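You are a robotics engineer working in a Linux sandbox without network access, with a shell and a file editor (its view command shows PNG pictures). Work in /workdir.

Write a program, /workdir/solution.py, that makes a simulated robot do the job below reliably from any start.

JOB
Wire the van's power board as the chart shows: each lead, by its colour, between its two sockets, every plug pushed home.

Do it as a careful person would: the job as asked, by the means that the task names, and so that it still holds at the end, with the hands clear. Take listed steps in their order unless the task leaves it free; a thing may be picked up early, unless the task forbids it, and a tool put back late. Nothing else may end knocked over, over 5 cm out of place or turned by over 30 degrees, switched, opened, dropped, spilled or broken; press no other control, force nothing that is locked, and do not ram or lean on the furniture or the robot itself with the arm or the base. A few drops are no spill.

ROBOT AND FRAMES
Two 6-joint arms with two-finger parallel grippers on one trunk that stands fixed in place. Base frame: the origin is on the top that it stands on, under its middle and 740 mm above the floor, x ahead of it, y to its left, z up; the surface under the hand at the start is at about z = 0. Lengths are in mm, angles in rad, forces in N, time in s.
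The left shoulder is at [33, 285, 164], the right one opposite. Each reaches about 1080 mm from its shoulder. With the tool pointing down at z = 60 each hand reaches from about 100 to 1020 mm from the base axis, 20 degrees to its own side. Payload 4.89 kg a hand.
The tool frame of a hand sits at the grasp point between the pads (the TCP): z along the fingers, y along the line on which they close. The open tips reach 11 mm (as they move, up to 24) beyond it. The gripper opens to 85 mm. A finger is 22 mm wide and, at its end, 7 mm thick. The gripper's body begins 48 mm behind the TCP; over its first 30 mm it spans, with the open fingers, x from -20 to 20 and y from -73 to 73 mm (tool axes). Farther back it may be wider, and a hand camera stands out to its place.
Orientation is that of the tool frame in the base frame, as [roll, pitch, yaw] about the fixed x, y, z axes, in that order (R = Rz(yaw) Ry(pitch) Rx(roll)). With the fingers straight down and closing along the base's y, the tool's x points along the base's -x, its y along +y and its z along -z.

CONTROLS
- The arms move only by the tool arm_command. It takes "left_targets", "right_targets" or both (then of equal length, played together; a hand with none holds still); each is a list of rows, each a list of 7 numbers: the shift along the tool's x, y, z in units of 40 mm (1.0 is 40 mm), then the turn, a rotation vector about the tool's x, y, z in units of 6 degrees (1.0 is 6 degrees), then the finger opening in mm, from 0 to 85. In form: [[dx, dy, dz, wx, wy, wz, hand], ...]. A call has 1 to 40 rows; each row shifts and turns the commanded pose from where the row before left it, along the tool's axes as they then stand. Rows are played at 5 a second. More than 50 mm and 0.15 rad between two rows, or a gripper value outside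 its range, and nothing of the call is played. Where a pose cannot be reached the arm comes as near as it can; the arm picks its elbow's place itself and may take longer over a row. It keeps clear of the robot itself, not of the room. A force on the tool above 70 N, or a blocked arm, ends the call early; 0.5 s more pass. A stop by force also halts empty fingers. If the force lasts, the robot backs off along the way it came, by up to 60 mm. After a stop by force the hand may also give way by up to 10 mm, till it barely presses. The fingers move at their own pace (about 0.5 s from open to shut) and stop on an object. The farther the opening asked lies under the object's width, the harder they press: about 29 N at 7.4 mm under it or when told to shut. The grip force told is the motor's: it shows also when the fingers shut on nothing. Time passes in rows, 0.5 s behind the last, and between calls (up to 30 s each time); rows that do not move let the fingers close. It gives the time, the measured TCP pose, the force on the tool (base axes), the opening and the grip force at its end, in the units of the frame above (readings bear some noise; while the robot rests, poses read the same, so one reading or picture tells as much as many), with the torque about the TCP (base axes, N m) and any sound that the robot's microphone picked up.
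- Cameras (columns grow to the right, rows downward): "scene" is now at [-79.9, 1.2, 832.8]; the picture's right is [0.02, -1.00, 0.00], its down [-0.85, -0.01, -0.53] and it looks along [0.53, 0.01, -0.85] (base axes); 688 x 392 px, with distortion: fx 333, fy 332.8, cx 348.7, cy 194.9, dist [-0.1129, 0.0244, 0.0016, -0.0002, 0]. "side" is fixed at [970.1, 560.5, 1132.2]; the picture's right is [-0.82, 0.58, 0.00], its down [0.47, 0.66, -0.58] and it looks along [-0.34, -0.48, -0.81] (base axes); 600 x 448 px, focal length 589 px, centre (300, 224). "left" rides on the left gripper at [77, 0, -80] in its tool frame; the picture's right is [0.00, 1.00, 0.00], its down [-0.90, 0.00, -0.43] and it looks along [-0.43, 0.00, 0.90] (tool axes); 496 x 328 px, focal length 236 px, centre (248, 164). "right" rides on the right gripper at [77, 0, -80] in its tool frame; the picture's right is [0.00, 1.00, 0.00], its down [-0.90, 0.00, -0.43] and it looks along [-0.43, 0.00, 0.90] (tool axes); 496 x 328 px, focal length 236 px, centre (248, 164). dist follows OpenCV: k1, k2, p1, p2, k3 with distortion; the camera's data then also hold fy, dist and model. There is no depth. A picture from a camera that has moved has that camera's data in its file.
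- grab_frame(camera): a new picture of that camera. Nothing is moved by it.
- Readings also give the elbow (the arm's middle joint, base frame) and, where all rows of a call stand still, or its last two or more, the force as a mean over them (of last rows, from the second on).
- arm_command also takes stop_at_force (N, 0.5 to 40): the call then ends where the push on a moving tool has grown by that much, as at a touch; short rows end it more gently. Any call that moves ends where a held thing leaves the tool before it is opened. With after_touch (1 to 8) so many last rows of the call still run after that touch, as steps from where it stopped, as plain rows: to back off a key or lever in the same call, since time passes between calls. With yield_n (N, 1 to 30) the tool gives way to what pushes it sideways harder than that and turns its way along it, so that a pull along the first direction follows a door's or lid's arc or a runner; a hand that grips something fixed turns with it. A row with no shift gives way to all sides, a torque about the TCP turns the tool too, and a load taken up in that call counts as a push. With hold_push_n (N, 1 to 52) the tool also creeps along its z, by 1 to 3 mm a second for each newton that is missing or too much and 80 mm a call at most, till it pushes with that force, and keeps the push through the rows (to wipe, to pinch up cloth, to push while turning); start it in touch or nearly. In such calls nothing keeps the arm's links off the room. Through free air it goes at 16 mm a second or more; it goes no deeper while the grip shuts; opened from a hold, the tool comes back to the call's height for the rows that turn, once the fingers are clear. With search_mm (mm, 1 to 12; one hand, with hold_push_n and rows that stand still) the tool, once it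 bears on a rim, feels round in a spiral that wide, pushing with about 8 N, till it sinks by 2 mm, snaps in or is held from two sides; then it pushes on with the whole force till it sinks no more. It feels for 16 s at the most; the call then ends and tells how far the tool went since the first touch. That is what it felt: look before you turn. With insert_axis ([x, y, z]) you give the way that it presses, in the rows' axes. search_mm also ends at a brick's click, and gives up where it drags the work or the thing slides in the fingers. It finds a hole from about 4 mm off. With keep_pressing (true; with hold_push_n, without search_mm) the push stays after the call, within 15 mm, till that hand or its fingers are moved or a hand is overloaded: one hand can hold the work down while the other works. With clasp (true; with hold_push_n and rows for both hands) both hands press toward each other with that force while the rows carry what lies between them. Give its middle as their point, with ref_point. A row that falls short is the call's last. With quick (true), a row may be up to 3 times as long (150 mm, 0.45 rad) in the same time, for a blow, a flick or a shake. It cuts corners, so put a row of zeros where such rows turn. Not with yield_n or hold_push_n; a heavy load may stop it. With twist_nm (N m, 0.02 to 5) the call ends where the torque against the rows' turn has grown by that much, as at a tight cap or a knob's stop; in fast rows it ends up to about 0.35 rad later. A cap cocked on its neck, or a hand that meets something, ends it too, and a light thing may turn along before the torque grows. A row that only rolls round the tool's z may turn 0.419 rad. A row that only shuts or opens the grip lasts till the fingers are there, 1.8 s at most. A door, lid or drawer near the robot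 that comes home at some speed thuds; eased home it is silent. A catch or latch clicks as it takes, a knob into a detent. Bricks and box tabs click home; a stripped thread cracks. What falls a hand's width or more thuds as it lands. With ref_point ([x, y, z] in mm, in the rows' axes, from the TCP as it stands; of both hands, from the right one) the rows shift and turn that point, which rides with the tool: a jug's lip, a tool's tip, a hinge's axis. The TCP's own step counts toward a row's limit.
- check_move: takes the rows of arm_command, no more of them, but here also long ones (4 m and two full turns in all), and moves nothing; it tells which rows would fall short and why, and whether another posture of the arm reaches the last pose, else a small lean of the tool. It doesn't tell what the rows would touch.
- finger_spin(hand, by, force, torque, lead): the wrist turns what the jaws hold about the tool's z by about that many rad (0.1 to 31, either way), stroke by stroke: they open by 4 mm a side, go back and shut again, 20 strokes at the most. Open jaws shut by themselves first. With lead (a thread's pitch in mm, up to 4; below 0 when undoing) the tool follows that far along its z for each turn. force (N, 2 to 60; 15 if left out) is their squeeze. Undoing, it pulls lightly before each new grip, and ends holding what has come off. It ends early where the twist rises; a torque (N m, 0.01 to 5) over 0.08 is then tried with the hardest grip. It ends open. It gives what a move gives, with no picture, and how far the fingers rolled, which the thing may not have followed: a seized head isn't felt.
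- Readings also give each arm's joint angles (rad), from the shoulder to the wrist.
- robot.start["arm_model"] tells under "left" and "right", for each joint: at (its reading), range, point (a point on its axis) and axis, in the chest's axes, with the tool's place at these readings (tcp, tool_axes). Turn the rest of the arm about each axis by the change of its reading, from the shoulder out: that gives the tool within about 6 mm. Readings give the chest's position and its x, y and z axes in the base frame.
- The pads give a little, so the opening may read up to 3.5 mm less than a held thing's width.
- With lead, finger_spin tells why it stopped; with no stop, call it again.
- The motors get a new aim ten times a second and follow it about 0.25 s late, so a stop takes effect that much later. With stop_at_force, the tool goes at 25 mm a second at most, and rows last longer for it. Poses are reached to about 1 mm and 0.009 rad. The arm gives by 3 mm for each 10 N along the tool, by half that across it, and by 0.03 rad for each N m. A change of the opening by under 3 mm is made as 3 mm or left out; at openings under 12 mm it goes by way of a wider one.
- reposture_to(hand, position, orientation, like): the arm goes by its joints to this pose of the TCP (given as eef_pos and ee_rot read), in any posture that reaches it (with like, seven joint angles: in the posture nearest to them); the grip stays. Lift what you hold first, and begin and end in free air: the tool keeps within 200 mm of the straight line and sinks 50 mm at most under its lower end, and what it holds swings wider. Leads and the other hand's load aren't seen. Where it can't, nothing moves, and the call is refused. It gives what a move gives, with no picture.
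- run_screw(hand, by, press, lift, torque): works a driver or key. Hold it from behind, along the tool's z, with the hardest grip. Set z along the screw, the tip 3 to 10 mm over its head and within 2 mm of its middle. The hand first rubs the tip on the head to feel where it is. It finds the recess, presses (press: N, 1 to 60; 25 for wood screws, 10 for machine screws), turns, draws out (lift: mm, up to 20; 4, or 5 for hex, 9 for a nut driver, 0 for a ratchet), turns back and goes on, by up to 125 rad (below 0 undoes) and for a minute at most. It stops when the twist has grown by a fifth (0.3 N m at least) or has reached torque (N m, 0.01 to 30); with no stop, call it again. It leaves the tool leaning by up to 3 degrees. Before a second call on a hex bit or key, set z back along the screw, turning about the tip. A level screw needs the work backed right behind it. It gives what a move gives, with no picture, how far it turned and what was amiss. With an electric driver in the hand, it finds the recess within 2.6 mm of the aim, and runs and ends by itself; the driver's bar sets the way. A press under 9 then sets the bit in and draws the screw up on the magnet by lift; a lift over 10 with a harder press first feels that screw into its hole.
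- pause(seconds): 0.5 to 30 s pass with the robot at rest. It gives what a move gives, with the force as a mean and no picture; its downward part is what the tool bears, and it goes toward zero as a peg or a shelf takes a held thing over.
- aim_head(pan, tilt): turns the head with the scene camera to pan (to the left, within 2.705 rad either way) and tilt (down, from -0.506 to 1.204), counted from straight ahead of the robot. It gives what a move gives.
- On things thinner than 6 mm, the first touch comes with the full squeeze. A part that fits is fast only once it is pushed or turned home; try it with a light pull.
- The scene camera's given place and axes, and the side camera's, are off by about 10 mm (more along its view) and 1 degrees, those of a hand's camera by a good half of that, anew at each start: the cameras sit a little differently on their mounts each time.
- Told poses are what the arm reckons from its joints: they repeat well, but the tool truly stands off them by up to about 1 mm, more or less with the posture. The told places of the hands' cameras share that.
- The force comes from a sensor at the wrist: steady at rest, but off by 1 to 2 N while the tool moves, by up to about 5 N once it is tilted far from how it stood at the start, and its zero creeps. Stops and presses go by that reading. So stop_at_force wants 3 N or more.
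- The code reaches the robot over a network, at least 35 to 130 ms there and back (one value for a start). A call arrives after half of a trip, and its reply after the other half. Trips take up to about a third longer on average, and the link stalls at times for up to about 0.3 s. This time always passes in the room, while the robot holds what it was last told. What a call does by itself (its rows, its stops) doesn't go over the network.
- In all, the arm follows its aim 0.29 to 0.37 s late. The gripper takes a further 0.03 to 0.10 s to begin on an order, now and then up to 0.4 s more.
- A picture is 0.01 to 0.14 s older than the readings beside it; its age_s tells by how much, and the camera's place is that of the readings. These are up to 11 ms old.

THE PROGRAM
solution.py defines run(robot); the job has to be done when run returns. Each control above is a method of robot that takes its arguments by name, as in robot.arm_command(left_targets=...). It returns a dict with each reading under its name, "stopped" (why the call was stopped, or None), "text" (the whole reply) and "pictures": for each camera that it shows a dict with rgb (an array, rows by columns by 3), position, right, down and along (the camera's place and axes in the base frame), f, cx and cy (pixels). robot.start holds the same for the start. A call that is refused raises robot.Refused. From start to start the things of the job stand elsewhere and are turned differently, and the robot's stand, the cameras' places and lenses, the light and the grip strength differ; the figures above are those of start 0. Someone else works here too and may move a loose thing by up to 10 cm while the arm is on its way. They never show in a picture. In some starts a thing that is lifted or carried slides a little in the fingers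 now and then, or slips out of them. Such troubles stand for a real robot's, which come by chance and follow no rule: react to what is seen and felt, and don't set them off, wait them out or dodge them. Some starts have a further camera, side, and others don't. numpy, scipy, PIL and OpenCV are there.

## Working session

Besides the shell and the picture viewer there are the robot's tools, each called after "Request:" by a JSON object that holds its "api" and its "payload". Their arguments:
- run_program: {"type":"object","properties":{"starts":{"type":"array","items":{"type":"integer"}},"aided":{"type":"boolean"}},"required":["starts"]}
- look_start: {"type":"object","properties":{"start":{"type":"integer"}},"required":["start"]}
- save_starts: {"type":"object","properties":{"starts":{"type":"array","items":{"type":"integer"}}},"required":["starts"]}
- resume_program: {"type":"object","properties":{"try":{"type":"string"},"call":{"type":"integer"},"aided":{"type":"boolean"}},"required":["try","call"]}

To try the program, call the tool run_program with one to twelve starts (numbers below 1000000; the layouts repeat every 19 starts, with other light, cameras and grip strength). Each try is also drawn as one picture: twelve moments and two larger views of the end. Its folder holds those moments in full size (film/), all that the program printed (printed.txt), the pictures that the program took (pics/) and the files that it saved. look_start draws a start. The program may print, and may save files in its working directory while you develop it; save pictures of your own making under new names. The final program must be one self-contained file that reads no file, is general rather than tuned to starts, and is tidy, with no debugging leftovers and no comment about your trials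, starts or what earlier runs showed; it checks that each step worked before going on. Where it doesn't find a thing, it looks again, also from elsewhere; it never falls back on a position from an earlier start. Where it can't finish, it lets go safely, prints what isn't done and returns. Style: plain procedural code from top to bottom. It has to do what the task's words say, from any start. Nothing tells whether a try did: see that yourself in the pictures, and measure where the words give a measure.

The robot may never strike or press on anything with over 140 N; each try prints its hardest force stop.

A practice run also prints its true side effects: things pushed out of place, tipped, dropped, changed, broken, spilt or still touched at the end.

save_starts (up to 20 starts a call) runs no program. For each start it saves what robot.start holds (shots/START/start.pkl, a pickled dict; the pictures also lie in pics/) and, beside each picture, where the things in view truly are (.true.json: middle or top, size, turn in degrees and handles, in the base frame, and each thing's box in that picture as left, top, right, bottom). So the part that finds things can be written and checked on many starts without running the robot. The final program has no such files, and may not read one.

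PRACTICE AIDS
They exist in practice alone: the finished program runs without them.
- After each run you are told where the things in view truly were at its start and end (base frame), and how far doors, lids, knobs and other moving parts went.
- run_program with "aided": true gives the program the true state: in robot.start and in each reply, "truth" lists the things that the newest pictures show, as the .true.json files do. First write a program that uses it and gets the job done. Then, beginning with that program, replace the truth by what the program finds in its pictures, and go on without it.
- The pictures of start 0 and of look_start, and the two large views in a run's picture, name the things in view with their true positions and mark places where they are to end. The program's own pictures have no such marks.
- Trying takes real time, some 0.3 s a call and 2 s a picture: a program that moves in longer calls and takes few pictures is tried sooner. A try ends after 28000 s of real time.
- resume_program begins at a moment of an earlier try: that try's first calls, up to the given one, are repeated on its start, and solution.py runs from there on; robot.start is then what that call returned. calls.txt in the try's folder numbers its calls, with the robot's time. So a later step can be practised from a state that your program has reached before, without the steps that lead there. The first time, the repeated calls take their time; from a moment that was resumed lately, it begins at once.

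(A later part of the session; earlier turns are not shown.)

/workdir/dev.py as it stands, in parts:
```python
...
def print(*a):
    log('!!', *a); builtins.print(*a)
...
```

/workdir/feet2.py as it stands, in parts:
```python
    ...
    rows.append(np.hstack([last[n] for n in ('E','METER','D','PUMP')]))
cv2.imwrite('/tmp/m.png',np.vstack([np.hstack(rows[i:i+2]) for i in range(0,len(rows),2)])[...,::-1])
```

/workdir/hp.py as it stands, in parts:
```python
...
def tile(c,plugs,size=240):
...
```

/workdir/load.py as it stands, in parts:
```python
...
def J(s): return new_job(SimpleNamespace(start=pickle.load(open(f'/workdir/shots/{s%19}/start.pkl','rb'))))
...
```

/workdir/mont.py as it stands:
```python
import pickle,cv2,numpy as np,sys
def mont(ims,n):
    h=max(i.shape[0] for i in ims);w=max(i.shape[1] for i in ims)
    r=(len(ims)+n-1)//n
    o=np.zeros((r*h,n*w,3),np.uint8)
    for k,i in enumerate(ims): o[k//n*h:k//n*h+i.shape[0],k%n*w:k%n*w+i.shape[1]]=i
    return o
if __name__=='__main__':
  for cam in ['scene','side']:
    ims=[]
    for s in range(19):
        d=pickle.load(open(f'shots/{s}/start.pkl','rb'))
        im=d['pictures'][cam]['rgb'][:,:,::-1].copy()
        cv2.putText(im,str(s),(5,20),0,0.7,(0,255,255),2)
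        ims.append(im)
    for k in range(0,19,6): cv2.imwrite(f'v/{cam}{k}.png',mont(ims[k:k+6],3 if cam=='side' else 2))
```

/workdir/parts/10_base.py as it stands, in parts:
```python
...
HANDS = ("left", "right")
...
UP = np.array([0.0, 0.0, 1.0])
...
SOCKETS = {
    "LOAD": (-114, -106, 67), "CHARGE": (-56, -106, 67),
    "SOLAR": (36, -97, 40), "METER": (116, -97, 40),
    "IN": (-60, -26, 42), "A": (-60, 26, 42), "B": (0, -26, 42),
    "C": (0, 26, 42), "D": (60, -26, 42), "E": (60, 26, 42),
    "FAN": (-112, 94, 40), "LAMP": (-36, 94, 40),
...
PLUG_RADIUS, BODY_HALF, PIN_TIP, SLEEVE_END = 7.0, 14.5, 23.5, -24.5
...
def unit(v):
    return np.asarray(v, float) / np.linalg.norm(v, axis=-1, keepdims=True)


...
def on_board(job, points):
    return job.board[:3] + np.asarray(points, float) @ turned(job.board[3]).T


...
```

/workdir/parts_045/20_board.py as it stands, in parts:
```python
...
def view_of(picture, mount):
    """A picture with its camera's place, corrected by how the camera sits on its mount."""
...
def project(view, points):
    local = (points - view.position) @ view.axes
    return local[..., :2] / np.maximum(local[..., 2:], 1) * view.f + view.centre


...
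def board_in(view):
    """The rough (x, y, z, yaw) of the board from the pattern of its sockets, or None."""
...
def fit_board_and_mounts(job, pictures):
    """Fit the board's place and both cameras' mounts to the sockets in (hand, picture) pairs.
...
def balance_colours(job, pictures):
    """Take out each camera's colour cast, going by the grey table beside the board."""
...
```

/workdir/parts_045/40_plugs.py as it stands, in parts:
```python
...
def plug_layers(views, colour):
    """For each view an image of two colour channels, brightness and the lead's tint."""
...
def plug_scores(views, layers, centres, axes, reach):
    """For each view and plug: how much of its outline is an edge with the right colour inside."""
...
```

View /workdir/runs/045_start309/film.png

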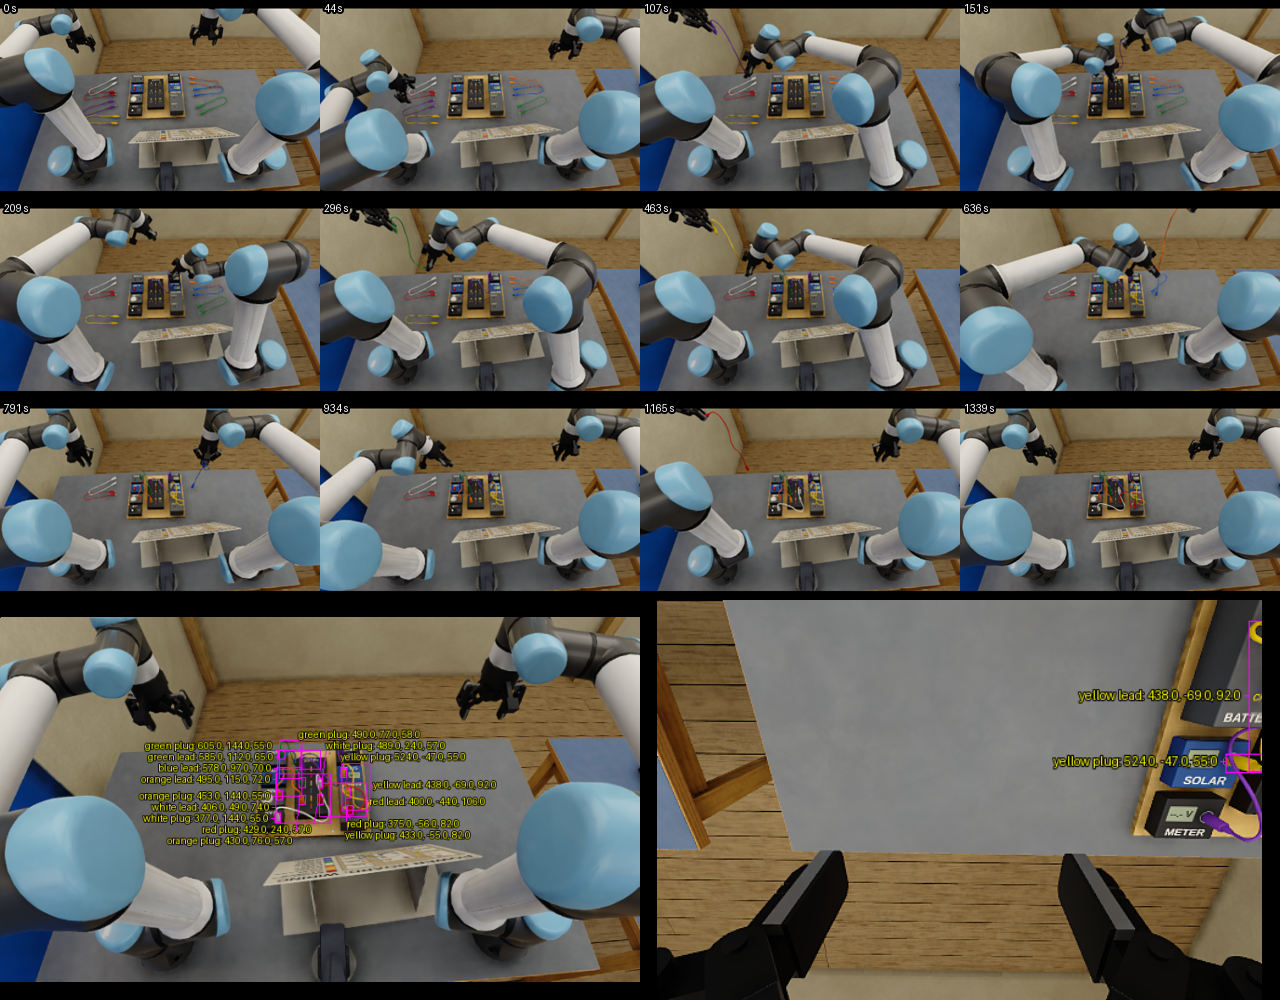

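```bash
cd /workdir && cat > ver.py <<'E'
exec(open('load.py').read())
W={'purple':('E','METER'),'green':('C','PHONE'),'yellow':('SOLAR','CHARGE'),'orange':('A','LAMP'),'blue':('D','PUMP'),'white':('B','FAN'),'red':('IN','LOAD')}
def loadrun(d):
    P=[]
    for f in sorted(glob.glob(d+'/pics/*.json'),key=lambda f:int(os.path.basename(f).split('_')[0])):
        n,h=os.path.basename(f)[:-5].split('_')
        if int(n)==0 or h not in HANDS: continue
        p={k:np.array(v) for k,v in json.load(open(f)).items()}; p['rgb']=cv2.imread(f[:-5]+'.png')[...,::-1].copy(); p['n']=int(n); P.append((h,p))
    job=J(int(d.split('start')[1])); job.board=board_in(view_of(P[0][1],np.zeros(6)))
    assert fit_board_and_mounts(job,P[:7]); balance_colours(job,P[:7])
    return job,[view_of({**p,'rgb':np.float32(p['rgb']*job.balance[h])},job.mount[h]) for h,p in P[8:]]
def heights(job,V,colour,name):
    foot=on_board(job,SOCKETS[name]); out=[]
    zs=np.arange(-5,9,.25)
    for v in V:
        s=foot+15*UP-v.position; px=project(v,foot+15*UP)
        if np.linalg.norm(s)>330 or s@v.axes[:,2]<40 or not(15<px[0]<480 and 15<px[1]<312) or unit(s)[2]<-.88: continue
        L=plug_layers([v],colour); side=unit(np.cross(s,UP))
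        C=np.vstack([foot+(BODY_HALF+zs)[:,None]*UP+k*side for k in np.arange(-2,2.1,.5)])
        sc=plug_scores([v],L,C,np.tile(-UP,(len(C),1)),1.0)[0]
        if sc.max()>.42: out.append((C[np.argsort(sc)[-6:],2].mean()-foot[2]-BODY_HALF,sc.max(),v))
    return out
if __name__=='__main__':
  for d in sys.argv[1:]:
    job,V=loadrun(d); r=[]
    for c in ('purple','blue','green','yellow','orange'):
        for n in W[c]:
            h=[x[0] for x in heights(job,V,c,n)]; r.append(f'{n} {np.median(h):+.1f}({len(h)})' if h else f'{n} ?')
    print(d[-3:],*r,flush=True)
E
(python ver.py runs/045_start30[0-5] > /tmp/v1.txt 2>&1 & python ver.py runs/045_start30[6-9] runs/045_start31? > /tmp/v2.txt 2>&1; wait); cat /tmp/v1.txt /tmp/v2.txt
```

```text
300 E +0.4(5) METER +0.2(2) D +0.6(1) PUMP +0.3(2) C +0.5(4) PHONE +0.0(3) SOLAR -0.4(3) CHARGE +0.1(3) A +1.8(3) LAMP +0.8(2)
301 E -0.2(6) METER -0.1(2) D +0.1(1) PUMP ? C +0.1(5) PHONE -0.9(3) SOLAR +0.1(4) CHARGE +0.4(1) A +0.0(4) LAMP +0.0(2)
302 E -0.3(7) METER +0.3(4) D +0.2(2) PUMP -0.3(2) C -0.4(5) PHONE -0.9(3) SOLAR +1.1(1) CHARGE +0.1(2) A +0.0(4) LAMP -0.0(2)
303 E +0.5(8) METER -0.8(2) D -0.3(2) PUMP +0.0(1) C +0.1(6) PHONE -0.5(3) SOLAR -0.3(2) CHARGE +0.0(1) A -0.2(4) LAMP -0.2(4)
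304 E -0.0(6) METER +0.1(3) D +0.4(1) PUMP -0.0(2) C +0.2(5) PHONE -1.0(3) SOLAR -0.5(3) CHARGE +0.2(3) A +0.6(4) LAMP -0.1(2)
305 E +0.5(4) METER +0.1(4) D +0.6(1) PUMP -0.1(2) C +0.6(7) PHONE -0.2(4) SOLAR -0.1(3) CHARGE +0.5(2) A +0.6(4) LAMP +0.6(2)
306 E +0.5(5) METER +0.2(4) D +0.6(1) PUMP -0.1(2) C +0.6(6) PHONE +0.3(3) SOLAR +0.4(3) CHARGE +0.5(3) A +0.9(4) LAMP +0.3(2)
307 E -0.8(3) METER -0.5(3) D +0.4(2) PUMP +0.0(2) C -0.2(5) PHONE -0.1(3) SOLAR -0.4(3) CHARGE +0.5(2) A +1.4(4) LAMP +0.7(2)
308 E +0.9(6) METER +0.5(2) D +0.9(2) PUMP -0.6(2) C +0.6(5) PHONE +0.1(3) SOLAR +1.0(1) CHARGE +0.0(2) A +0.2(5) LAMP +0.4(2)
309 E +0.6(6) METER -1.5(2) D +0.6(2) PUMP ? C +1.1(5) PHONE -0.7(2) SOLAR +1.5(1) CHARGE +0.4(2) A +0.5(4) LAMP -0.1(1)
310 E +0.6(5) METER +0.2(4) D +0.7(1) PUMP +0.1(1) C +0.2(6) PHONE +0.2(2) SOLAR -0.1(3) CHARGE +0.2(2) A +0.3(5) LAMP +0.4(1)
311 E +0.2(8) METER -0.4(3) D +0.0(1) PUMP +0.1(1) C +1.1(9) PHONE +1.0(4) SOLAR +0.4(3) CHARGE -0.5(3) A +1.8(6) LAMP +1.0(2)
```

```bash
cd /workdir && cat > crop.py <<'E'
import sys
A=sys.argv[1:]; sys.argv=sys.argv[:1]
exec(open('ver.py').read())
rows=[]
for d,name in zip(A[::2],A[1::2]):
    job,V=loadrun('runs/'+d); c=[k for k in W if name in W[k]][0]; foot=on_board(job,SOCKETS[name]); R=[]
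    for v in V:
        s=foot+15*UP-v.position; px=project(v,foot+12*UP)
        if s@v.axes[:,2]<40 or not(15<px[0]<480 and 15<px[1]<312): continue
        sc=plug_scores([v],plug_layers([v],c),(foot+BODY_HALF*UP)[None],-UP[None],1.3)[0,0]
        w=int(56*v.f/(s@v.axes[:,2]))
        im=cv2.getRectSubPix(np.uint8(np.clip(v.rgb,0,255)),(w,w),(float(px[0]),float(px[1])))
        im=cv2.resize(np.uint8(255*(im/255)**.65),(240,240),interpolation=cv2.INTER_CUBIC)
        cv2.putText(im,f"{d[-3:]} {name} #{v.picture['n']}",(2,12),0,.45,(255,255,0),1); R.append((sc*w**.5,im))
    rows.append(np.hstack([im for _,im in sorted(R,key=lambda r:-r[0])[:6]]))
cv2.imwrite('/tmp/m.png',np.vstack(rows)[...,::-1])
E
python crop.py 045_start301 PUMP 045_start309 PUMP 045_start309 C 045_start310 C
```

```text
(no output)
```

View /tmp/m.png

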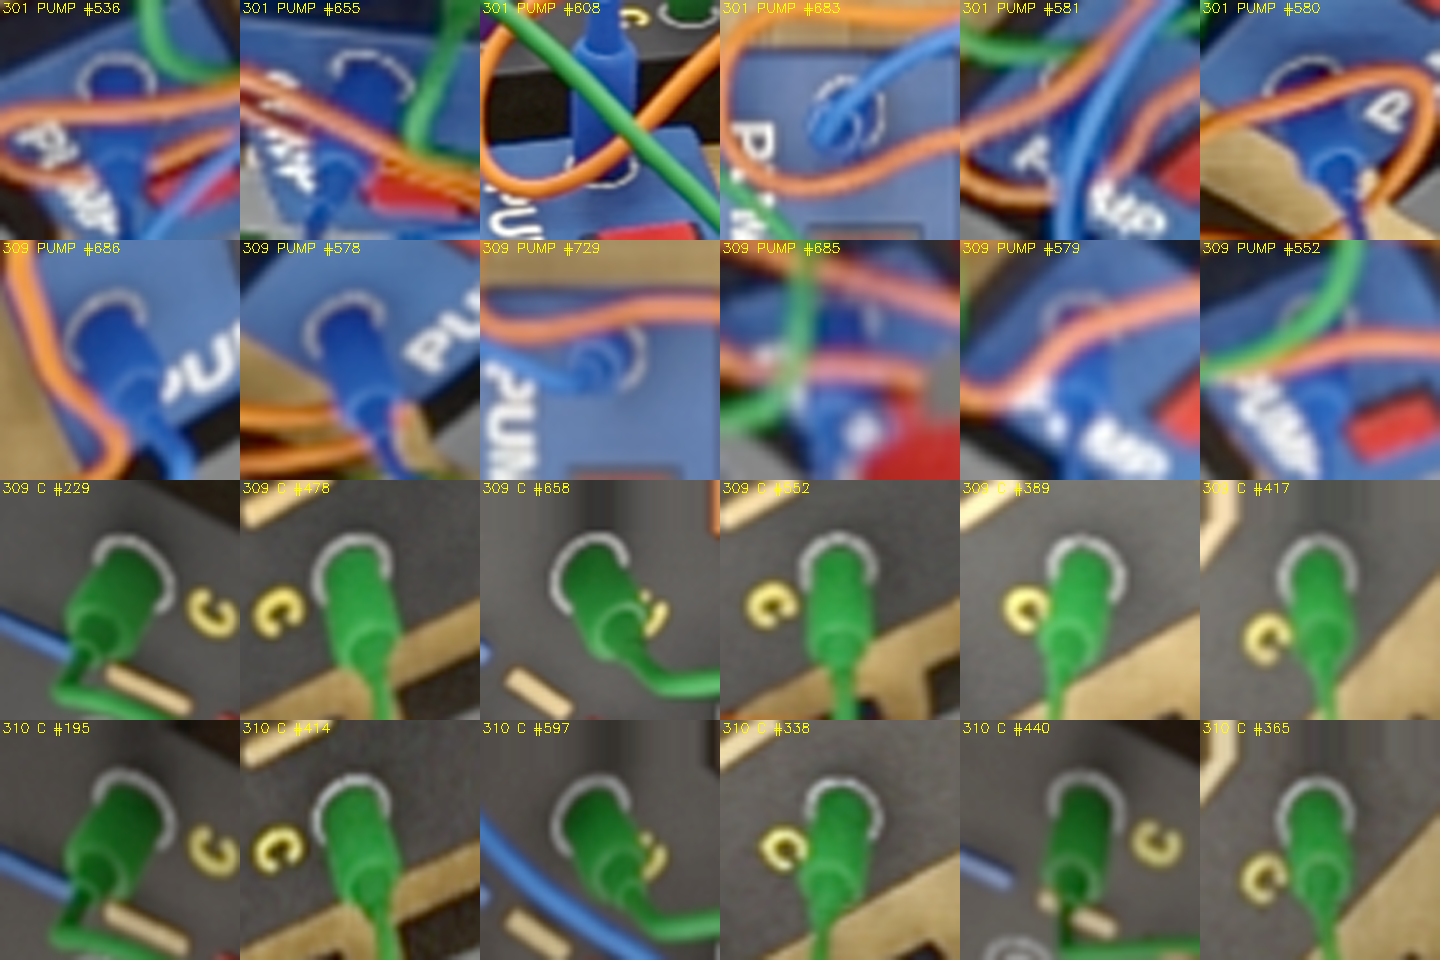

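```bash
cd /workdir; cmp solution.py solution_045.py && echo same
```

```text
same
```

Request:
{"api": "run_program", "payload": {"starts": [312,313,314,315,316,317,318,328,329,330,331,336]}}

```text
start 312: the program ran to its end; ended at 1363 s after 712 calls; force stops 0; side effects: none; picture: runs/046_start312/film.png
truly, at the start (base frame, mm): red lead middle [573.0, 254.0, 6.0]; red plug middle [564.0, 141.0, 7.0], turned 43.0 degrees; red plug middle [512.0, 167.0, 7.0], turned 159.0 degrees; yellow lead middle [333.0, 271.0, 3.0]; yellow plug middle [369.0, 169.0, 7.0], turned -172.0 degrees; yellow plug middle [326.0, 163.0, 7.0], turned 7.0 degrees; orange lead middle [568.0, -448.0, 3.0]; orange plug middle [615.0, -350.0, 7.0], turned 166.0 degrees; orange plug middle [572.0, -339.0, 7.0], turned -15.0 degrees; white lead middle [584.0, 235.0, 3.0]; white plug middle [652.0, 150.0, 7.0], turned 22.0 degrees; white plug middle [611.0, 130.0, 7.0], turned -153.0 degrees; green lead middle [389.0, -457.0, 7.0]; green plug middle [385.0, -348.0, 6.0], turned 10.0 degrees; green plug middle [356.0, -356.0, 6.0], turned 8.0 degrees; blue lead middle [450.0, -482.0, 4.0]
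truly, at the end (base frame, mm): red lead middle [363.0, -164.0, 70.0]; red plug middle [429.0, -126.0, 57.0], turned -72.0 degrees; red plug middle [375.0, -205.0, 82.0], turned 82.0 degrees; yellow lead middle [490.0, -254.0, 89.0]; yellow plug middle [433.0, -206.0, 82.0], turned 42.0 degrees; yellow plug middle [525.0, -197.0, 55.0], turned -127.0 degrees; orange lead middle [502.0, -45.0, 94.0]; orange plug middle [453.0, -6.0, 55.0], turned 124.0 degrees; orange plug middle [428.0, -73.0, 57.0], turned -129.0 degrees; white lead middle [401.0, -100.0, 78.0]; white plug middle [377.0, -6.0, 55.0], turned -64.0 degrees; white plug middle [489.0, -126.0, 57.0], turned 82.0 degrees; green lead middle [528.0, 1.0, 73.0]; green plug middle [489.0, -74.0, 57.0], turned -142.0 degrees; green plug middle [605.0, -6.0, 55.0], turned 110.0 degrees; blue lead middle [591.0, -47.0, 87.0]
red lead: the plug is held up at LOAD
All leads are wired.

start 313: the program ran to its end; ended at 1149 s after 558 calls; force stops 0; side effects: none; picture: runs/046_start313/film.png
truly, at the start (base frame, mm): red lead middle [506.0, 398.0, 3.0]; red plug middle [561.0, 304.0, 7.0], turned 18.0 degrees; red plug middle [520.0, 289.0, 7.0], turned -161.0 degrees; yellow lead middle [264.0, 372.0, 3.0]; yellow plug middle [313.0, 274.0, 7.0], turned -165.0 degrees; yellow plug middle [270.0, 263.0, 7.0], turned 14.0 degrees; orange lead middle [607.0, -285.0, 3.0]; orange plug middle [640.0, -182.0, 7.0], turned 174.0 degrees; orange plug middle [597.0, -177.0, 7.0], turned -7.0 degrees; white lead middle [614.0, 395.0, 3.0]; white plug middle [653.0, 294.0, 7.0], turned 9.0 degrees; white plug middle [609.0, 287.0, 7.0], turned -169.0 degrees; green lead middle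 [415.0, -274.0, 3.0]; green plug middle [421.0, -165.0, 7.0], turned 8.0 degrees; green plug middle [378.0, -171.0, 7.0], turned -170.0 degrees; blue lead middle [503.0, -320.0, 3.0]
truly, at the end (base frame, mm): red lead middle [450.0, -49.0, 110.0]; red plug middle [376.0, -55.0, 82.0], turned 56.0 degrees; red plug middle [429.0, 24.0, 57.0], turned -60.0 degrees; yellow lead middle [454.0, -81.0, 84.0]; yellow plug middle [525.0, -47.0, 55.0], turned 8.0 degrees; yellow plug middle [433.0, -56.0, 82.0], turned 82.0 degrees; orange lead middle [499.0, 106.0, 75.0]; orange plug middle [453.0, 144.0, 55.0], turned 125.0 degrees; orange plug middle [429.0, 76.0, 57.0], turned -126.0 degrees; white lead middle [403.0, 49.0, 77.0]; white plug middle [377.0, 144.0, 55.0], turned -61.0 degrees; white plug middle [489.0, 24.0, 57.0], turned 82.0 degrees; green lead middle [585.0, 77.0, 73.0]; green plug middle [605.0, 144.0, 55.0], turned 130.0 degrees; green plug middle [489.0, 76.0, 57.0], turned -142.0 degrees; blue lead middle [493.0, 102.0, 92.0]
All leads are wired.

start 314: the program ran to its end; ended at 1322 s after 665 calls; force stops 0; side effects: none; picture: runs/046_start314/film.png
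truly, at the start (base frame, mm): red lead middle [524.0, 268.0, 3.0]; red plug middle [554.0, 164.0, 7.0], turned 4.0 degrees; red plug middle [510.0, 160.0, 7.0], turned -175.0 degrees; yellow lead middle [341.0, 299.0, 3.0]; yellow plug middle [347.0, 190.0, 7.0], turned 172.0 degrees; yellow plug middle [304.0, 197.0, 7.0], turned -9.0 degrees; orange lead middle [584.0, -389.0, 3.0]; orange plug middle [605.0, -283.0, 7.0], turned -179.0 degrees; orange plug middle [561.0, -283.0, 7.0], turned -1.0 degrees; white lead middle [627.0, 310.0, 3.0]; white plug middle [659.0, 206.0, 7.0], turned 5.0 degrees; white plug middle [615.0, 202.0, 7.0], turned -173.0 degrees; green lead middle [350.0, -399.0, 3.0]; green plug middle [387.0, -297.0, 7.0], turned -9.0 degrees; green plug middle [343.0, -290.0, 7.0], turned 173.0 degrees; blue lead middle [493.0, -420.0, 3.0]
truly, at the end (base frame, mm): red lead middle [366.0, -124.0, 69.0]; red plug middle [429.0, -76.0, 57.0], turned -65.0 degrees; red plug middle [375.0, -156.0, 82.0], turned 103.0 degrees; yellow lead middle [439.0, -175.0, 92.0]; yellow plug middle [525.0, -147.0, 55.0], turned -63.0 degrees; yellow plug middle [433.0, -155.0, 82.0], turned 83.0 degrees; orange lead middle [469.0, 34.0, 64.0]; orange plug middle [453.0, 44.0, 55.0], turned 53.0 degrees; orange plug middle [429.0, -24.0, 57.0], turned -10.0 degrees; white lead middle [475.0, 9.0, 114.0]; white plug middle [489.0, -76.0, 57.0], turned 61.0 degrees; white plug middle [377.0, 44.0, 55.0], turned -60.0 degrees; green lead middle [543.0, 27.0, 74.0]; green plug middle [606.0, 44.0, 55.0], turned -27.0 degrees; green plug middle [489.0, -24.0, 57.0], turned -8.0 degrees; blue lead middle [560.0, 12.0, 76.0]
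green lead: the plug is part way in at PHONE
All leads are wired.

start 315: the program ran to its end; ended at 1141 s after 540 calls; force stops 0; side effects: none; picture: runs/046_start315/film.png
truly, at the start (base frame, mm): red lead middle [534.0, 282.0, 3.0]; red plug middle [549.0, 174.0, 7.0], turned -5.0 degrees; red plug middle [505.0, 177.0, 7.0], turned 177.0 degrees; yellow lead middle [373.0, 316.0, 3.0]; yellow plug middle [398.0, 210.0, 7.0], turned -178.0 degrees; yellow plug middle [354.0, 209.0, 7.0], turned 1.0 degrees; orange lead middle [609.0, -396.0, 3.0]; orange plug middle [621.0, -288.0, 7.0], turned -174.0 degrees; orange plug middle [577.0, -292.0, 7.0], turned 4.0 degrees; white lead middle [675.0, 287.0, 3.0]; white plug middle [661.0, 179.0, 7.0], turned 161.0 degrees; white plug middle [620.0, 194.0, 7.0], turned 161.0 degrees; green lead middle [401.0, -414.0, 3.0]; green plug middle [397.0, -305.0, 7.0], turned 13.0 degrees; green plug middle [354.0, -315.0, 7.0], turned -165.0 degrees; blue lead middle [494.0, -398.0, 3.0]
truly, at the end (base frame, mm): red lead middle [460.0, -135.0, 101.0]; red plug middle [375.0, -156.0, 82.0], turned 48.0 degrees; red plug middle [429.0, -76.0, 57.0], turned -59.0 degrees; yellow lead middle [440.0, -177.0, 92.0]; yellow plug middle [524.0, -147.0, 55.0], turned -60.0 degrees; yellow plug middle [433.0, -156.0, 82.0], turned 84.0 degrees; orange lead middle [498.0, 6.0, 75.0]; orange plug middle [453.0, 44.0, 55.0], turned 122.0 degrees; orange plug middle [429.0, -24.0, 57.0], turned -121.0 degrees; white lead middle [465.0, 0.0, 129.0]; white plug middle [489.0, -76.0, 57.0], turned 47.0 degrees; white plug middle [377.0, 44.0, 55.0], turned -79.0 degrees; green lead middle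 [585.0, -20.0, 71.0]; green plug middle [605.0, 44.0, 55.0], turned 130.0 degrees; green plug middle [489.0, -24.0, 57.0], turned -120.0 degrees; blue lead middle [597.0, -14.0, 88.0]
All leads are wired.

start 316: the program ran to its end; ended at 1286 s after 650 calls; force stops 0; side effects: none; picture: runs/046_start316/film.png
truly, at the start (base frame, mm): red lead middle [541.0, 411.0, 3.0]; red plug middle [573.0, 307.0, 7.0], turned 5.0 degrees; red plug middle [529.0, 303.0, 7.0], turned -174.0 degrees; yellow lead middle [373.0, 388.0, 3.0]; yellow plug middle [385.0, 280.0, 7.0], turned 175.0 degrees; yellow plug middle [341.0, 284.0, 7.0], turned -6.0 degrees; orange lead middle [611.0, -325.0, 3.0]; orange plug middle [628.0, -217.0, 7.0], turned -176.0 degrees; orange plug middle [584.0, -220.0, 7.0], turned 2.0 degrees; white lead middle [653.0, 370.0, 3.0]; white plug middle [657.0, 261.0, 7.0], turned -11.0 degrees; white plug middle [613.0, 269.0, 7.0], turned 172.0 degrees; green lead middle [343.0, -286.0, 3.0]; green plug middle [414.0, -204.0, 7.0], turned -30.0 degrees; green plug middle [376.0, -182.0, 7.0], turned 152.0 degrees; blue lead middle [479.0, -301.0, 3.0]
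truly, at the end (base frame, mm): red lead middle [453.0, -46.0, 97.0]; red plug middle [376.0, -55.0, 82.0], turned 56.0 degrees; red plug middle [429.0, 24.0, 57.0], turned -59.0 degrees; yellow lead middle [498.0, -96.0, 81.0]; yellow plug middle [433.0, -56.0, 82.0], turned 41.0 degrees; yellow plug middle [525.0, -47.0, 55.0], turned -60.0 degrees; orange lead middle [394.0, 135.0, 74.0]; orange plug middle [429.0, 76.0, 57.0], turned -120.0 degrees; orange plug middle [453.0, 144.0, 55.0], turned 99.0 degrees; white lead middle [403.0, 50.0, 77.0]; white plug middle [377.0, 144.0, 55.0], turned -59.0 degrees; white plug middle [489.0, 24.0, 57.0], turned 81.0 degrees; green lead middle [582.0, 113.0, 65.0]; green plug middle [605.0, 144.0, 55.0], turned 137.0 degrees; green plug middle [489.0, 76.0, 57.0], turned -58.0 degrees; blue lead middle [593.0, 90.0, 71.0]
All leads are wired.

start 317: the program ran to its end; ended at 1223 s after 604 calls; force stops 0; side effects: none; picture: runs/046_start317/film.png
truly, at the start (base frame, mm): red lead middle [528.0, 228.0, 3.0]; red plug middle [561.0, 125.0, 7.0], turned 6.0 degrees; red plug middle [517.0, 120.0, 7.0], turned -173.0 degrees; yellow lead middle [309.0, 205.0, 3.0]; yellow plug middle [357.0, 108.0, 7.0], turned -165.0 degrees; yellow plug middle [314.0, 97.0, 7.0], turned 14.0 degrees; orange lead middle [559.0, -518.0, 3.0]; orange plug middle [606.0, -421.0, 7.0], turned 165.0 degrees; orange plug middle [564.0, -408.0, 7.0], turned 173.0 degrees; white lead middle [625.0, 187.0, 3.0]; white plug middle [663.0, 85.0, 7.0], turned 8.0 degrees; white plug middle [619.0, 79.0, 7.0], turned -170.0 degrees; green lead middle [438.0, -527.0, 4.0]; green plug middle [430.0, -420.0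, 7.0], turned -167.0 degrees; green plug middle [389.0, -428.0, 7.0], turned -165.0 degrees; blue lead middle [492.0, -510.0, 4.0]
truly, at the end (base frame, mm): red lead middle [449.0, -246.0, 96.0]; red plug middle [375.0, -256.0, 82.0], turned 56.0 degrees; red plug middle [429.0, -176.0, 57.0], turned -58.0 degrees; yellow lead middle [484.0, -299.0, 82.0]; yellow plug middle [433.0, -256.0, 82.0], turned 41.0 degrees; yellow plug middle [525.0, -247.0, 55.0], turned -173.0 degrees; orange lead middle [495.0, -85.0, 69.0]; orange plug middle [453.0, -56.0, 55.0], turned 143.0 degrees; orange plug middle [430.0, -123.0, 57.0], turned -52.0 degrees; white lead middle [405.0, -149.0, 77.0]; white plug middle [377.0, -56.0, 55.0], turned -48.0 degrees; white plug middle [489.0, -176.0, 57.0], turned 83.0 degrees; green lead middle [582.0, -89.0, 65.0]; green plug middle [605.0, -56.0, 55.0], turned 138.0 degrees; green plug middle [489.0, -124.0, 57.0], turned -53.0 degrees; blue lead middle [552.0, -96.0, 72.0]
All leads are wired.

start 318: the program ran to its end; ended at 1196 s after 620 calls; force stops 0; side effects: none; picture: runs/046_start318/film.png
truly, at the start (base frame, mm): red lead middle [531.0, 329.0, 3.0]; red plug middle [559.0, 224.0, 7.0], turned 3.0 degrees; red plug middle [515.0, 222.0, 7.0], turned -176.0 degrees; yellow lead middle [360.0, 325.0, 3.0]; yellow plug middle [344.0, 218.0, 7.0], turned 160.0 degrees; yellow plug middle [303.0, 233.0, 7.0], turned -21.0 degrees; orange lead middle [591.0, -334.0, 3.0]; orange plug middle [637.0, -235.0, 7.0], turned 167.0 degrees; orange plug middle [594.0, -225.0, 7.0], turned -14.0 degrees; white lead middle [623.0, 343.0, 3.0]; white plug middle [642.0, 236.0, 7.0], turned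 -2.0 degrees; white plug middle [598.0, 238.0, 7.0], turned -179.0 degrees; green lead middle [380.0, -331.0, 3.0]; green plug middle [354.0, -226.0, 7.0], turned 25.0 degrees; green plug middle [314.0, -244.0, 7.0], turned -153.0 degrees; blue lead middle [501.0, -375.0, 3.0]
truly, at the end (base frame, mm): red lead middle [452.0, -96.0, 95.0]; red plug middle [376.0, -105.0, 82.0], turned 54.0 degrees; red plug middle [429.0, -26.0, 57.0], turned -58.0 degrees; yellow lead middle [498.0, -143.0, 79.0]; yellow plug middle [433.0, -106.0, 82.0], turned 47.0 degrees; yellow plug middle [525.0, -97.0, 55.0], turned -55.0 degrees; orange lead middle [500.0, 55.0, 90.0]; orange plug middle [453.0, 94.0, 55.0], turned 123.0 degrees; orange plug middle [429.0, 26.0, 57.0], turned -122.0 degrees; white lead middle [403.0, 0.0, 76.0]; white plug middle [377.0, 94.0, 55.0], turned -59.0 degrees; white plug middle [489.0, -26.0, 57.0], turned 80.0 degrees; green lead middle [531.0, 101.0, 73.0]; green plug middle [489.0, 26.0, 57.0], turned -120.0 degrees; green plug middle [605.0, 93.0, 55.0], turned 98.0 degrees; blue lead middle [504.0, 62.0, 88.0]
All leads are wired.

start 328: the program ran to its end; ended at 1232 s after 599 calls; force stops 0; side effects: none; picture: runs/046_start328/film.png
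truly, at the start (base frame, mm): red lead middle [512.0, 433.0, 4.0]; red plug middle [535.0, 331.0, 7.0], turned -178.0 degrees; red plug middle [510.0, 324.0, 7.0], turned 8.0 degrees; yellow lead middle [342.0, 391.0, 3.0]; yellow plug middle [357.0, 283.0, 7.0], turned 176.0 degrees; yellow plug middle [313.0, 286.0, 7.0], turned -5.0 degrees; orange lead middle [585.0, -291.0, 7.0]; orange plug middle [630.0, -190.0, 6.0], turned 165.0 degrees; orange plug middle [588.0, -185.0, 7.0], turned 171.0 degrees; white lead middle [569.0, 423.0, 4.0]; white plug middle [645.0, 335.0, 7.0], turned -148.0 degrees; white plug middle [601.0, 327.0, 7.0], turned -145.0 degrees; green lead middle [427.0, -312.0, 3.0]; green plug middle [407.0, -205.0, 7.0], turned 21.0 degrees; green plug middle [366.0, -221.0, 7.0], turned -157.0 degrees; blue lead middle [522.0, -304.0, 4.0]
truly, at the end (base frame, mm): red lead middle [451.0, -55.0, 107.0]; red plug middle [375.0, -56.0, 82.0], turned 40.0 degrees; red plug middle [429.0, 24.0, 57.0], turned -102.0 degrees; yellow lead middle [440.0, -76.0, 92.0]; yellow plug middle [525.0, -47.0, 55.0], turned -59.0 degrees; yellow plug middle [433.0, -56.0, 82.0], turned 82.0 degrees; orange lead middle [496.0, 115.0, 72.0]; orange plug middle [453.0, 144.0, 55.0], turned 102.0 degrees; orange plug middle [430.0, 76.0, 57.0], turned -53.0 degrees; white lead middle [476.0, 108.0, 117.0]; white plug middle [489.0, 24.0, 57.0], turned 50.0 degrees; white plug middle [377.0, 144.0, 55.0], turned -50.0 degrees; green lead middle [581.0, 113.0, 65.0]; green plug middle [605.0, 143.0, 55.0], turned 139.0 degrees; green plug middle [489.0, 76.0, 57.0], turned -49.0 degrees; blue lead middle [583.0, 93.0, 75.0]
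All leads are wired.

start 329: the program ran to its end; ended at 1625 s after 888 calls; force stops 0; side effects: none; picture: runs/046_start329/film.png
truly, at the start (base frame, mm): red lead middle [495.0, 391.0, 4.0]; red plug middle [561.0, 302.0, 7.0], turned -155.0 degrees; red plug middle [523.0, 289.0, 7.0], turned -153.0 degrees; yellow lead middle [414.0, 410.0, 5.0]; yellow plug middle [384.0, 306.0, 7.0], turned 153.0 degrees; yellow plug middle [345.0, 326.0, 7.0], turned -29.0 degrees; orange lead middle [622.0, -281.0, 3.0]; orange plug middle [642.0, -174.0, 7.0], turned -179.0 degrees; orange plug middle [598.0, -175.0, 7.0], turned 0.0 degrees; white lead middle [648.0, 398.0, 3.0]; white plug middle [669.0, 291.0, 7.0], turned -2.0 degrees; white plug middle [625.0, 292.0, 7.0], turned -179.0 degrees; green lead middle [353.0, -281.0, 3.0]; green plug middle [416.0, -192.0, 7.0], turned -24.0 degrees; green plug middle [376.0, -174.0, 7.0], turned 158.0 degrees; blue lead middle [483.0, -296.0, 3.0]
truly, at the end (base frame, mm): red lead middle [426.0, -54.0, 93.0]; red plug middle [429.0, 24.0, 57.0], turned 53.0 degrees; red plug middle [375.0, -55.0, 82.0], turned 14.0 degrees; yellow lead middle [430.0, -50.0, 93.0]; yellow plug middle [524.0, -47.0, 55.0], turned -38.0 degrees; yellow plug middle [433.0, -55.0, 82.0], turned 83.0 degrees; orange lead middle [499.0, 106.0, 75.0]; orange plug middle [453.0, 144.0, 55.0], turned 123.0 degrees; orange plug middle [429.0, 76.0, 57.0], turned -121.0 degrees; white lead middle [402.0, 48.0, 73.0]; white plug middle [377.0, 144.0, 55.0], turned -82.0 degrees; white plug middle [489.0, 24.0, 57.0], turned 80.0 degrees; green lead middle [583.0, 113.0, 65.0]; green plug middle [605.0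, 144.0, 55.0], turned 138.0 degrees; green plug middle [489.0, 76.0, 57.0], turned -57.0 degrees; blue lead middle [595.0, 89.0, 77.0]
purple lead: the plug is held up at E
yellow lead: the pin did not find SOLAR
red lead: the plug is held up at LOAD
All leads are wired.

start 330: the program ran to its end; ended at 1299 s after 691 calls; force stops 0; side effects: none; picture: runs/046_start330/film.png
truly, at the start (base frame, mm): red lead middle [509.0, 324.0, 3.0]; red plug middle [557.0, 225.0, 7.0], turned 15.0 degrees; red plug middle [514.0, 216.0, 7.0], turned 11.0 degrees; yellow lead middle [415.0, 353.0, 3.0]; yellow plug middle [452.0, 251.0, 7.0], turned 5.0 degrees; yellow plug middle [408.0, 245.0, 7.0], turned 7.0 degrees; orange lead middle [656.0, -381.0, 3.0]; orange plug middle [673.0, -273.0, 7.0], turned -177.0 degrees; orange plug middle [629.0, -276.0, 7.0], turned 2.0 degrees; white lead middle [583.0, 314.0, 3.0]; white plug middle [650.0, 229.0, 7.0], turned 27.0 degrees; white plug middle [611.0, 208.0, 7.0], turned -152.0 degrees; green lead middle [463.0, -422.0, 4.0]; green plug middle [428.0, -318.0, 7.0], turned 29.0 degrees; green plug middle [389.0, -344.0, 7.0], turned 31.0 degrees; blue lead middle [491.0, -419.0, 5.0]
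truly, at the end (base frame, mm): red lead middle [451.0, -148.0, 94.0]; red plug middle [375.0, -156.0, 82.0], turned 53.0 degrees; red plug middle [429.0, -76.0, 57.0], turned -58.0 degrees; yellow lead middle [497.0, -194.0, 79.0]; yellow plug middle [433.0, -156.0, 82.0], turned 53.0 degrees; yellow plug middle [525.0, -147.0, 55.0], turned -60.0 degrees; orange lead middle [499.0, 4.0, 84.0]; orange plug middle [453.0, 44.0, 55.0], turned 138.0 degrees; orange plug middle [429.0, -24.0, 57.0], turned -121.0 degrees; white lead middle [472.0, 8.0, 117.0]; white plug middle [489.0, -75.0, 57.0], turned 60.0 degrees; white plug middle [377.0, 44.0, 55.0], turned -80.0 degrees; green lead middle [524.0, 49.0, 72.0]; green plug middle [489.0, -24.0, 57.0], turned -131.0 degrees; green plug middle [605.0, 44.0, 55.0], turned 96.0 degrees; blue lead middle [520.0, 8.0, 86.0]
orange lead: the plug is held up at A
blue lead: the fingers met something
All leads are wired.

start 331: the program ran to its end; ended at 1157 s after 571 calls; force stops 0; side effects: none; picture: runs/046_start331/film.png
truly, at the start (base frame, mm): red lead middle [573.0, 254.0, 6.0]; red plug middle [564.0, 141.0, 7.0], turned 43.0 degrees; red plug middle [512.0, 167.0, 7.0], turned 159.0 degrees; yellow lead middle [333.0, 271.0, 3.0]; yellow plug middle [369.0, 169.0, 7.0], turned -172.0 degrees; yellow plug middle [326.0, 163.0, 7.0], turned 7.0 degrees; orange lead middle [568.0, -448.0, 3.0]; orange plug middle [615.0, -350.0, 7.0], turned 166.0 degrees; orange plug middle [572.0, -339.0, 7.0], turned -15.0 degrees; white lead middle [584.0, 235.0, 3.0]; white plug middle [652.0, 150.0, 7.0], turned 22.0 degrees; white plug middle [611.0, 130.0, 7.0], turned -153.0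 degrees; green lead middle [389.0, -457.0, 7.0]; green plug middle [385.0, -348.0, 6.0], turned 10.0 degrees; green plug middle [356.0, -356.0, 6.0], turned 8.0 degrees; blue lead middle [450.0, -482.0, 4.0]
truly, at the end (base frame, mm): red lead middle [455.0, -196.0, 101.0]; red plug middle [375.0, -205.0, 82.0], turned 37.0 degrees; red plug middle [429.0, -126.0, 57.0], turned -60.0 degrees; yellow lead middle [497.0, -253.0, 94.0]; yellow plug middle [433.0, -205.0, 82.0], turned 37.0 degrees; yellow plug middle [525.0, -197.0, 55.0], turned -102.0 degrees; orange lead middle [500.0, -52.0, 88.0]; orange plug middle [453.0, -6.0, 55.0], turned 125.0 degrees; orange plug middle [429.0, -74.0, 57.0], turned -140.0 degrees; white lead middle [474.0, -40.0, 117.0]; white plug middle [489.0, -126.0, 57.0], turned 56.0 degrees; white plug middle [377.0, -5.0, 55.0], turned -59.0 degrees; green lead middle [589.0, -74.0, 90.0]; green plug middle [605.0, -6.0, 55.0], turned 154.0 degrees; green plug middle [489.0, -74.0, 57.0], turned -143.0 degrees; blue lead middle [513.0, -51.0, 79.0]
All leads are wired.

start 336: the program ran to its end; ended at 1192 s after 599 calls; force stops 0; side effects: none; picture: runs/046_start336/film.png
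truly, at the start (base frame, mm): red lead middle [528.0, 228.0, 3.0]; red plug middle [561.0, 125.0, 7.0], turned 6.0 degrees; red plug middle [517.0, 120.0, 7.0], turned -173.0 degrees; yellow lead middle [309.0, 205.0, 3.0]; yellow plug middle [357.0, 108.0, 7.0], turned -165.0 degrees; yellow plug middle [314.0, 97.0, 7.0], turned 14.0 degrees; orange lead middle [559.0, -518.0, 3.0]; orange plug middle [606.0, -421.0, 7.0], turned 165.0 degrees; orange plug middle [564.0, -408.0, 7.0], turned 173.0 degrees; white lead middle [625.0, 187.0, 3.0]; white plug middle [663.0, 85.0, 7.0], turned 8.0 degrees; white plug middle [619.0, 79.0, 7.0], turned -170.0 degrees; green lead middle [438.0, -527.0, 4.0]; green plug middle [430.0, -420.0, 7.0], turned -167.0 degrees; green plug middle [389.0, -428.0, 7.0], turned -165.0 degrees; blue lead middle [492.0, -510.0, 4.0]
truly, at the end (base frame, mm): red lead middle [449.0, -247.0, 94.0]; red plug middle [375.0, -256.0, 82.0], turned 75.0 degrees; red plug middle [429.0, -176.0, 57.0], turned -58.0 degrees; yellow lead middle [484.0, -298.0, 80.0]; yellow plug middle [433.0, -256.0, 82.0], turned 41.0 degrees; yellow plug middle [525.0, -247.0, 55.0], turned -172.0 degrees; orange lead middle [496.0, -73.0, 90.0]; orange plug middle [453.0, -56.0, 55.0], turned 102.0 degrees; orange plug middle [429.0, -124.0, 57.0], turned -50.0 degrees; white lead middle [403.0, -150.0, 78.0]; white plug middle [377.0, -56.0, 55.0], turned -60.0 degrees; white plug middle [489.0, -176.0, 57.0], turned 82.0 degrees; green lead middle [528.0, -57.0, 72.0]; green plug middle [489.0, -124.0, 57.0], turned 175.0 degrees; green plug middle [605.0, -56.0, 55.0], turned 99.0 degrees; blue lead middle [588.0, -95.0, 75.0]
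All leads are wired.
```

```bash
cd /workdir; (python ver.py runs/046_start31[2-7] > /tmp/v1.txt 2>&1 & python ver.py runs/046_start318 runs/046_start32? runs/046_start33? > /tmp/v2.txt 2>&1; wait); cut -c1-150 /tmp/v1.txt /tmp/v2.txt; cmp solution.py solution_045.py && cmp solution.py runs/046_start336/solution.py && echo same
```

```text
312 E +0.1(5) METER -0.4(3) D +1.0(2) PUMP -0.7(1) C +0.2(4) PHONE -0.4(3) SOLAR +0.6(2) CHARGE +0.1(3) A +1.2(4) LAMP -0.5(2)
313 E -0.2(4) METER -0.2(4) D +0.8(2) PUMP +0.2(2) C +0.6(5) PHONE -0.0(3) SOLAR +0.4(2) CHARGE +0.5(2) A +0.4(5) LAMP -0.1(2)
314 E +0.4(7) METER -0.3(2) D +0.6(1) PUMP +0.1(2) C +0.4(8) PHONE -0.4(3) SOLAR -1.0(3) CHARGE +1.4(2) A +0.5(6) LAMP +0.2(3)
315 E +0.1(6) METER -0.4(7) D +0.0(2) PUMP -0.4(3) C +0.1(6) PHONE -0.5(3) SOLAR -0.1(3) CHARGE +0.0(4) A +0.8(5) LAMP -0.2(3)
316 E +0.0(5) METER -0.1(4) D -0.1(1) PUMP -0.1(2) C +0.6(7) PHONE +0.0(3) SOLAR +0.0(2) CHARGE +0.0(3) A -0.1(5) LAMP +0.2(3)
317 E +0.1(8) METER -0.8(3) D +1.1(1) PUMP -0.6(2) C +0.1(6) PHONE -1.3(3) SOLAR +0.9(3) CHARGE +0.5(2) A -0.1(3) LAMP -0.9(2)
318 E +0.9(5) METER +0.4(2) D +0.8(2) PUMP -0.0(2) C +0.8(5) PHONE -0.1(3) SOLAR +0.6(2) CHARGE +0.4(2) A +1.1(4) LAMP -1.2(2)
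328 E -0.4(7) METER +1.0(1) D +0.3(2) PUMP -0.6(1) C +0.1(5) PHONE -0.4(2) SOLAR -0.1(1) CHARGE -0.0(2) A -0.1(3) LAMP -0.1(1)
329 E -0.3(5) METER -0.1(4) D +0.4(2) PUMP -0.2(1) C -0.8(4) PHONE -0.2(2) SOLAR +0.1(3) CHARGE +0.3(3) A +0.5(5) LAMP +0.6(1)
330 E +0.6(7) METER -0.1(3) D +0.3(1) PUMP -0.6(2) C +0.2(8) PHONE -1.1(3) SOLAR +0.4(3) CHARGE +0.0(4) A -0.2(4) LAMP -0.3(2)
331 E +0.1(6) METER -0.4(2) D +0.9(1) PUMP -0.3(2) C +0.0(6) PHONE -0.6(3) SOLAR +0.1(2) CHARGE +0.2(2) A +0.4(3) LAMP -0.1(2)
336 E +0.2(7) METER -0.2(3) D -1.5(1) PUMP +1.4(1) C -0.6(6) PHONE +0.2(3) SOLAR -0.6(1) CHARGE -0.2(2) A -1.0(3) LAMP +0.0(2)
same
```

```bash
cd /workdir && python crop.py 046_start336 PUMP 046_start329 E 046_start317 D
```

```text
(no output)
```

View /tmp/m.png

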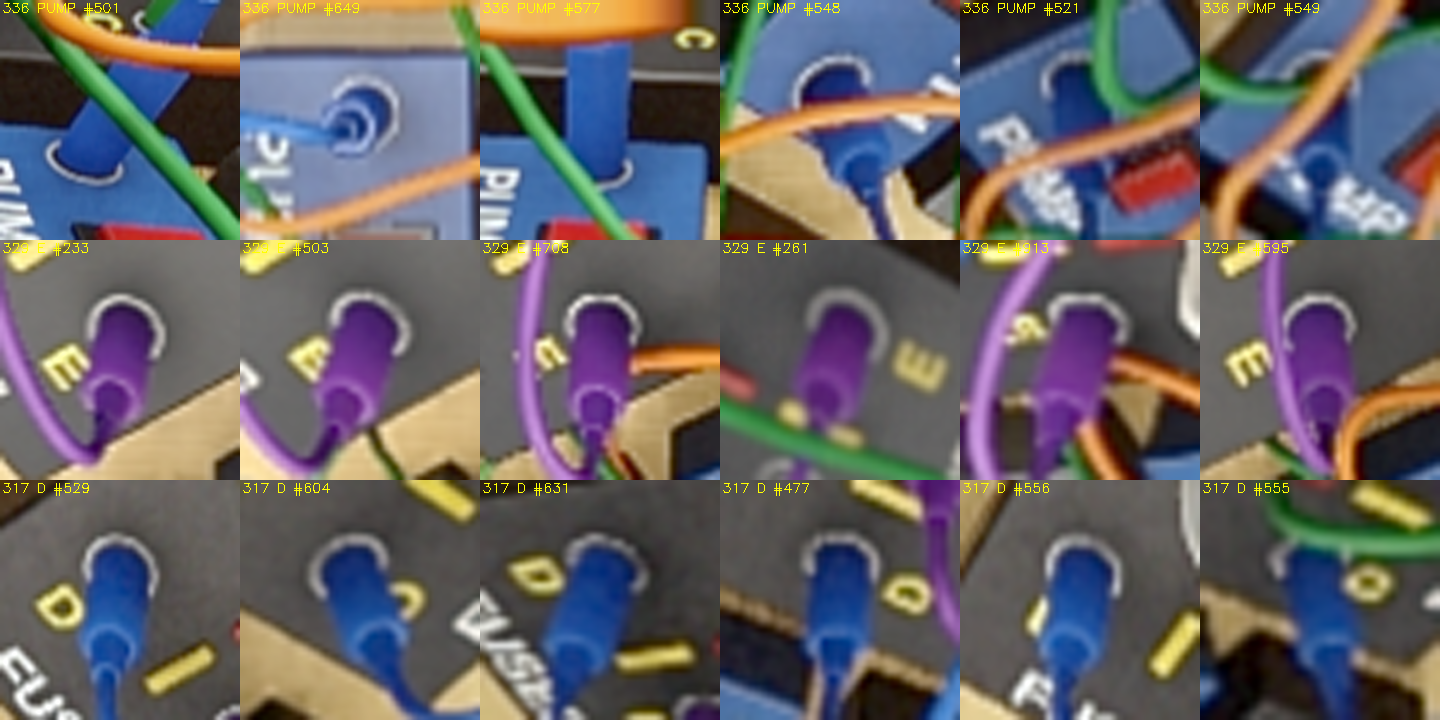

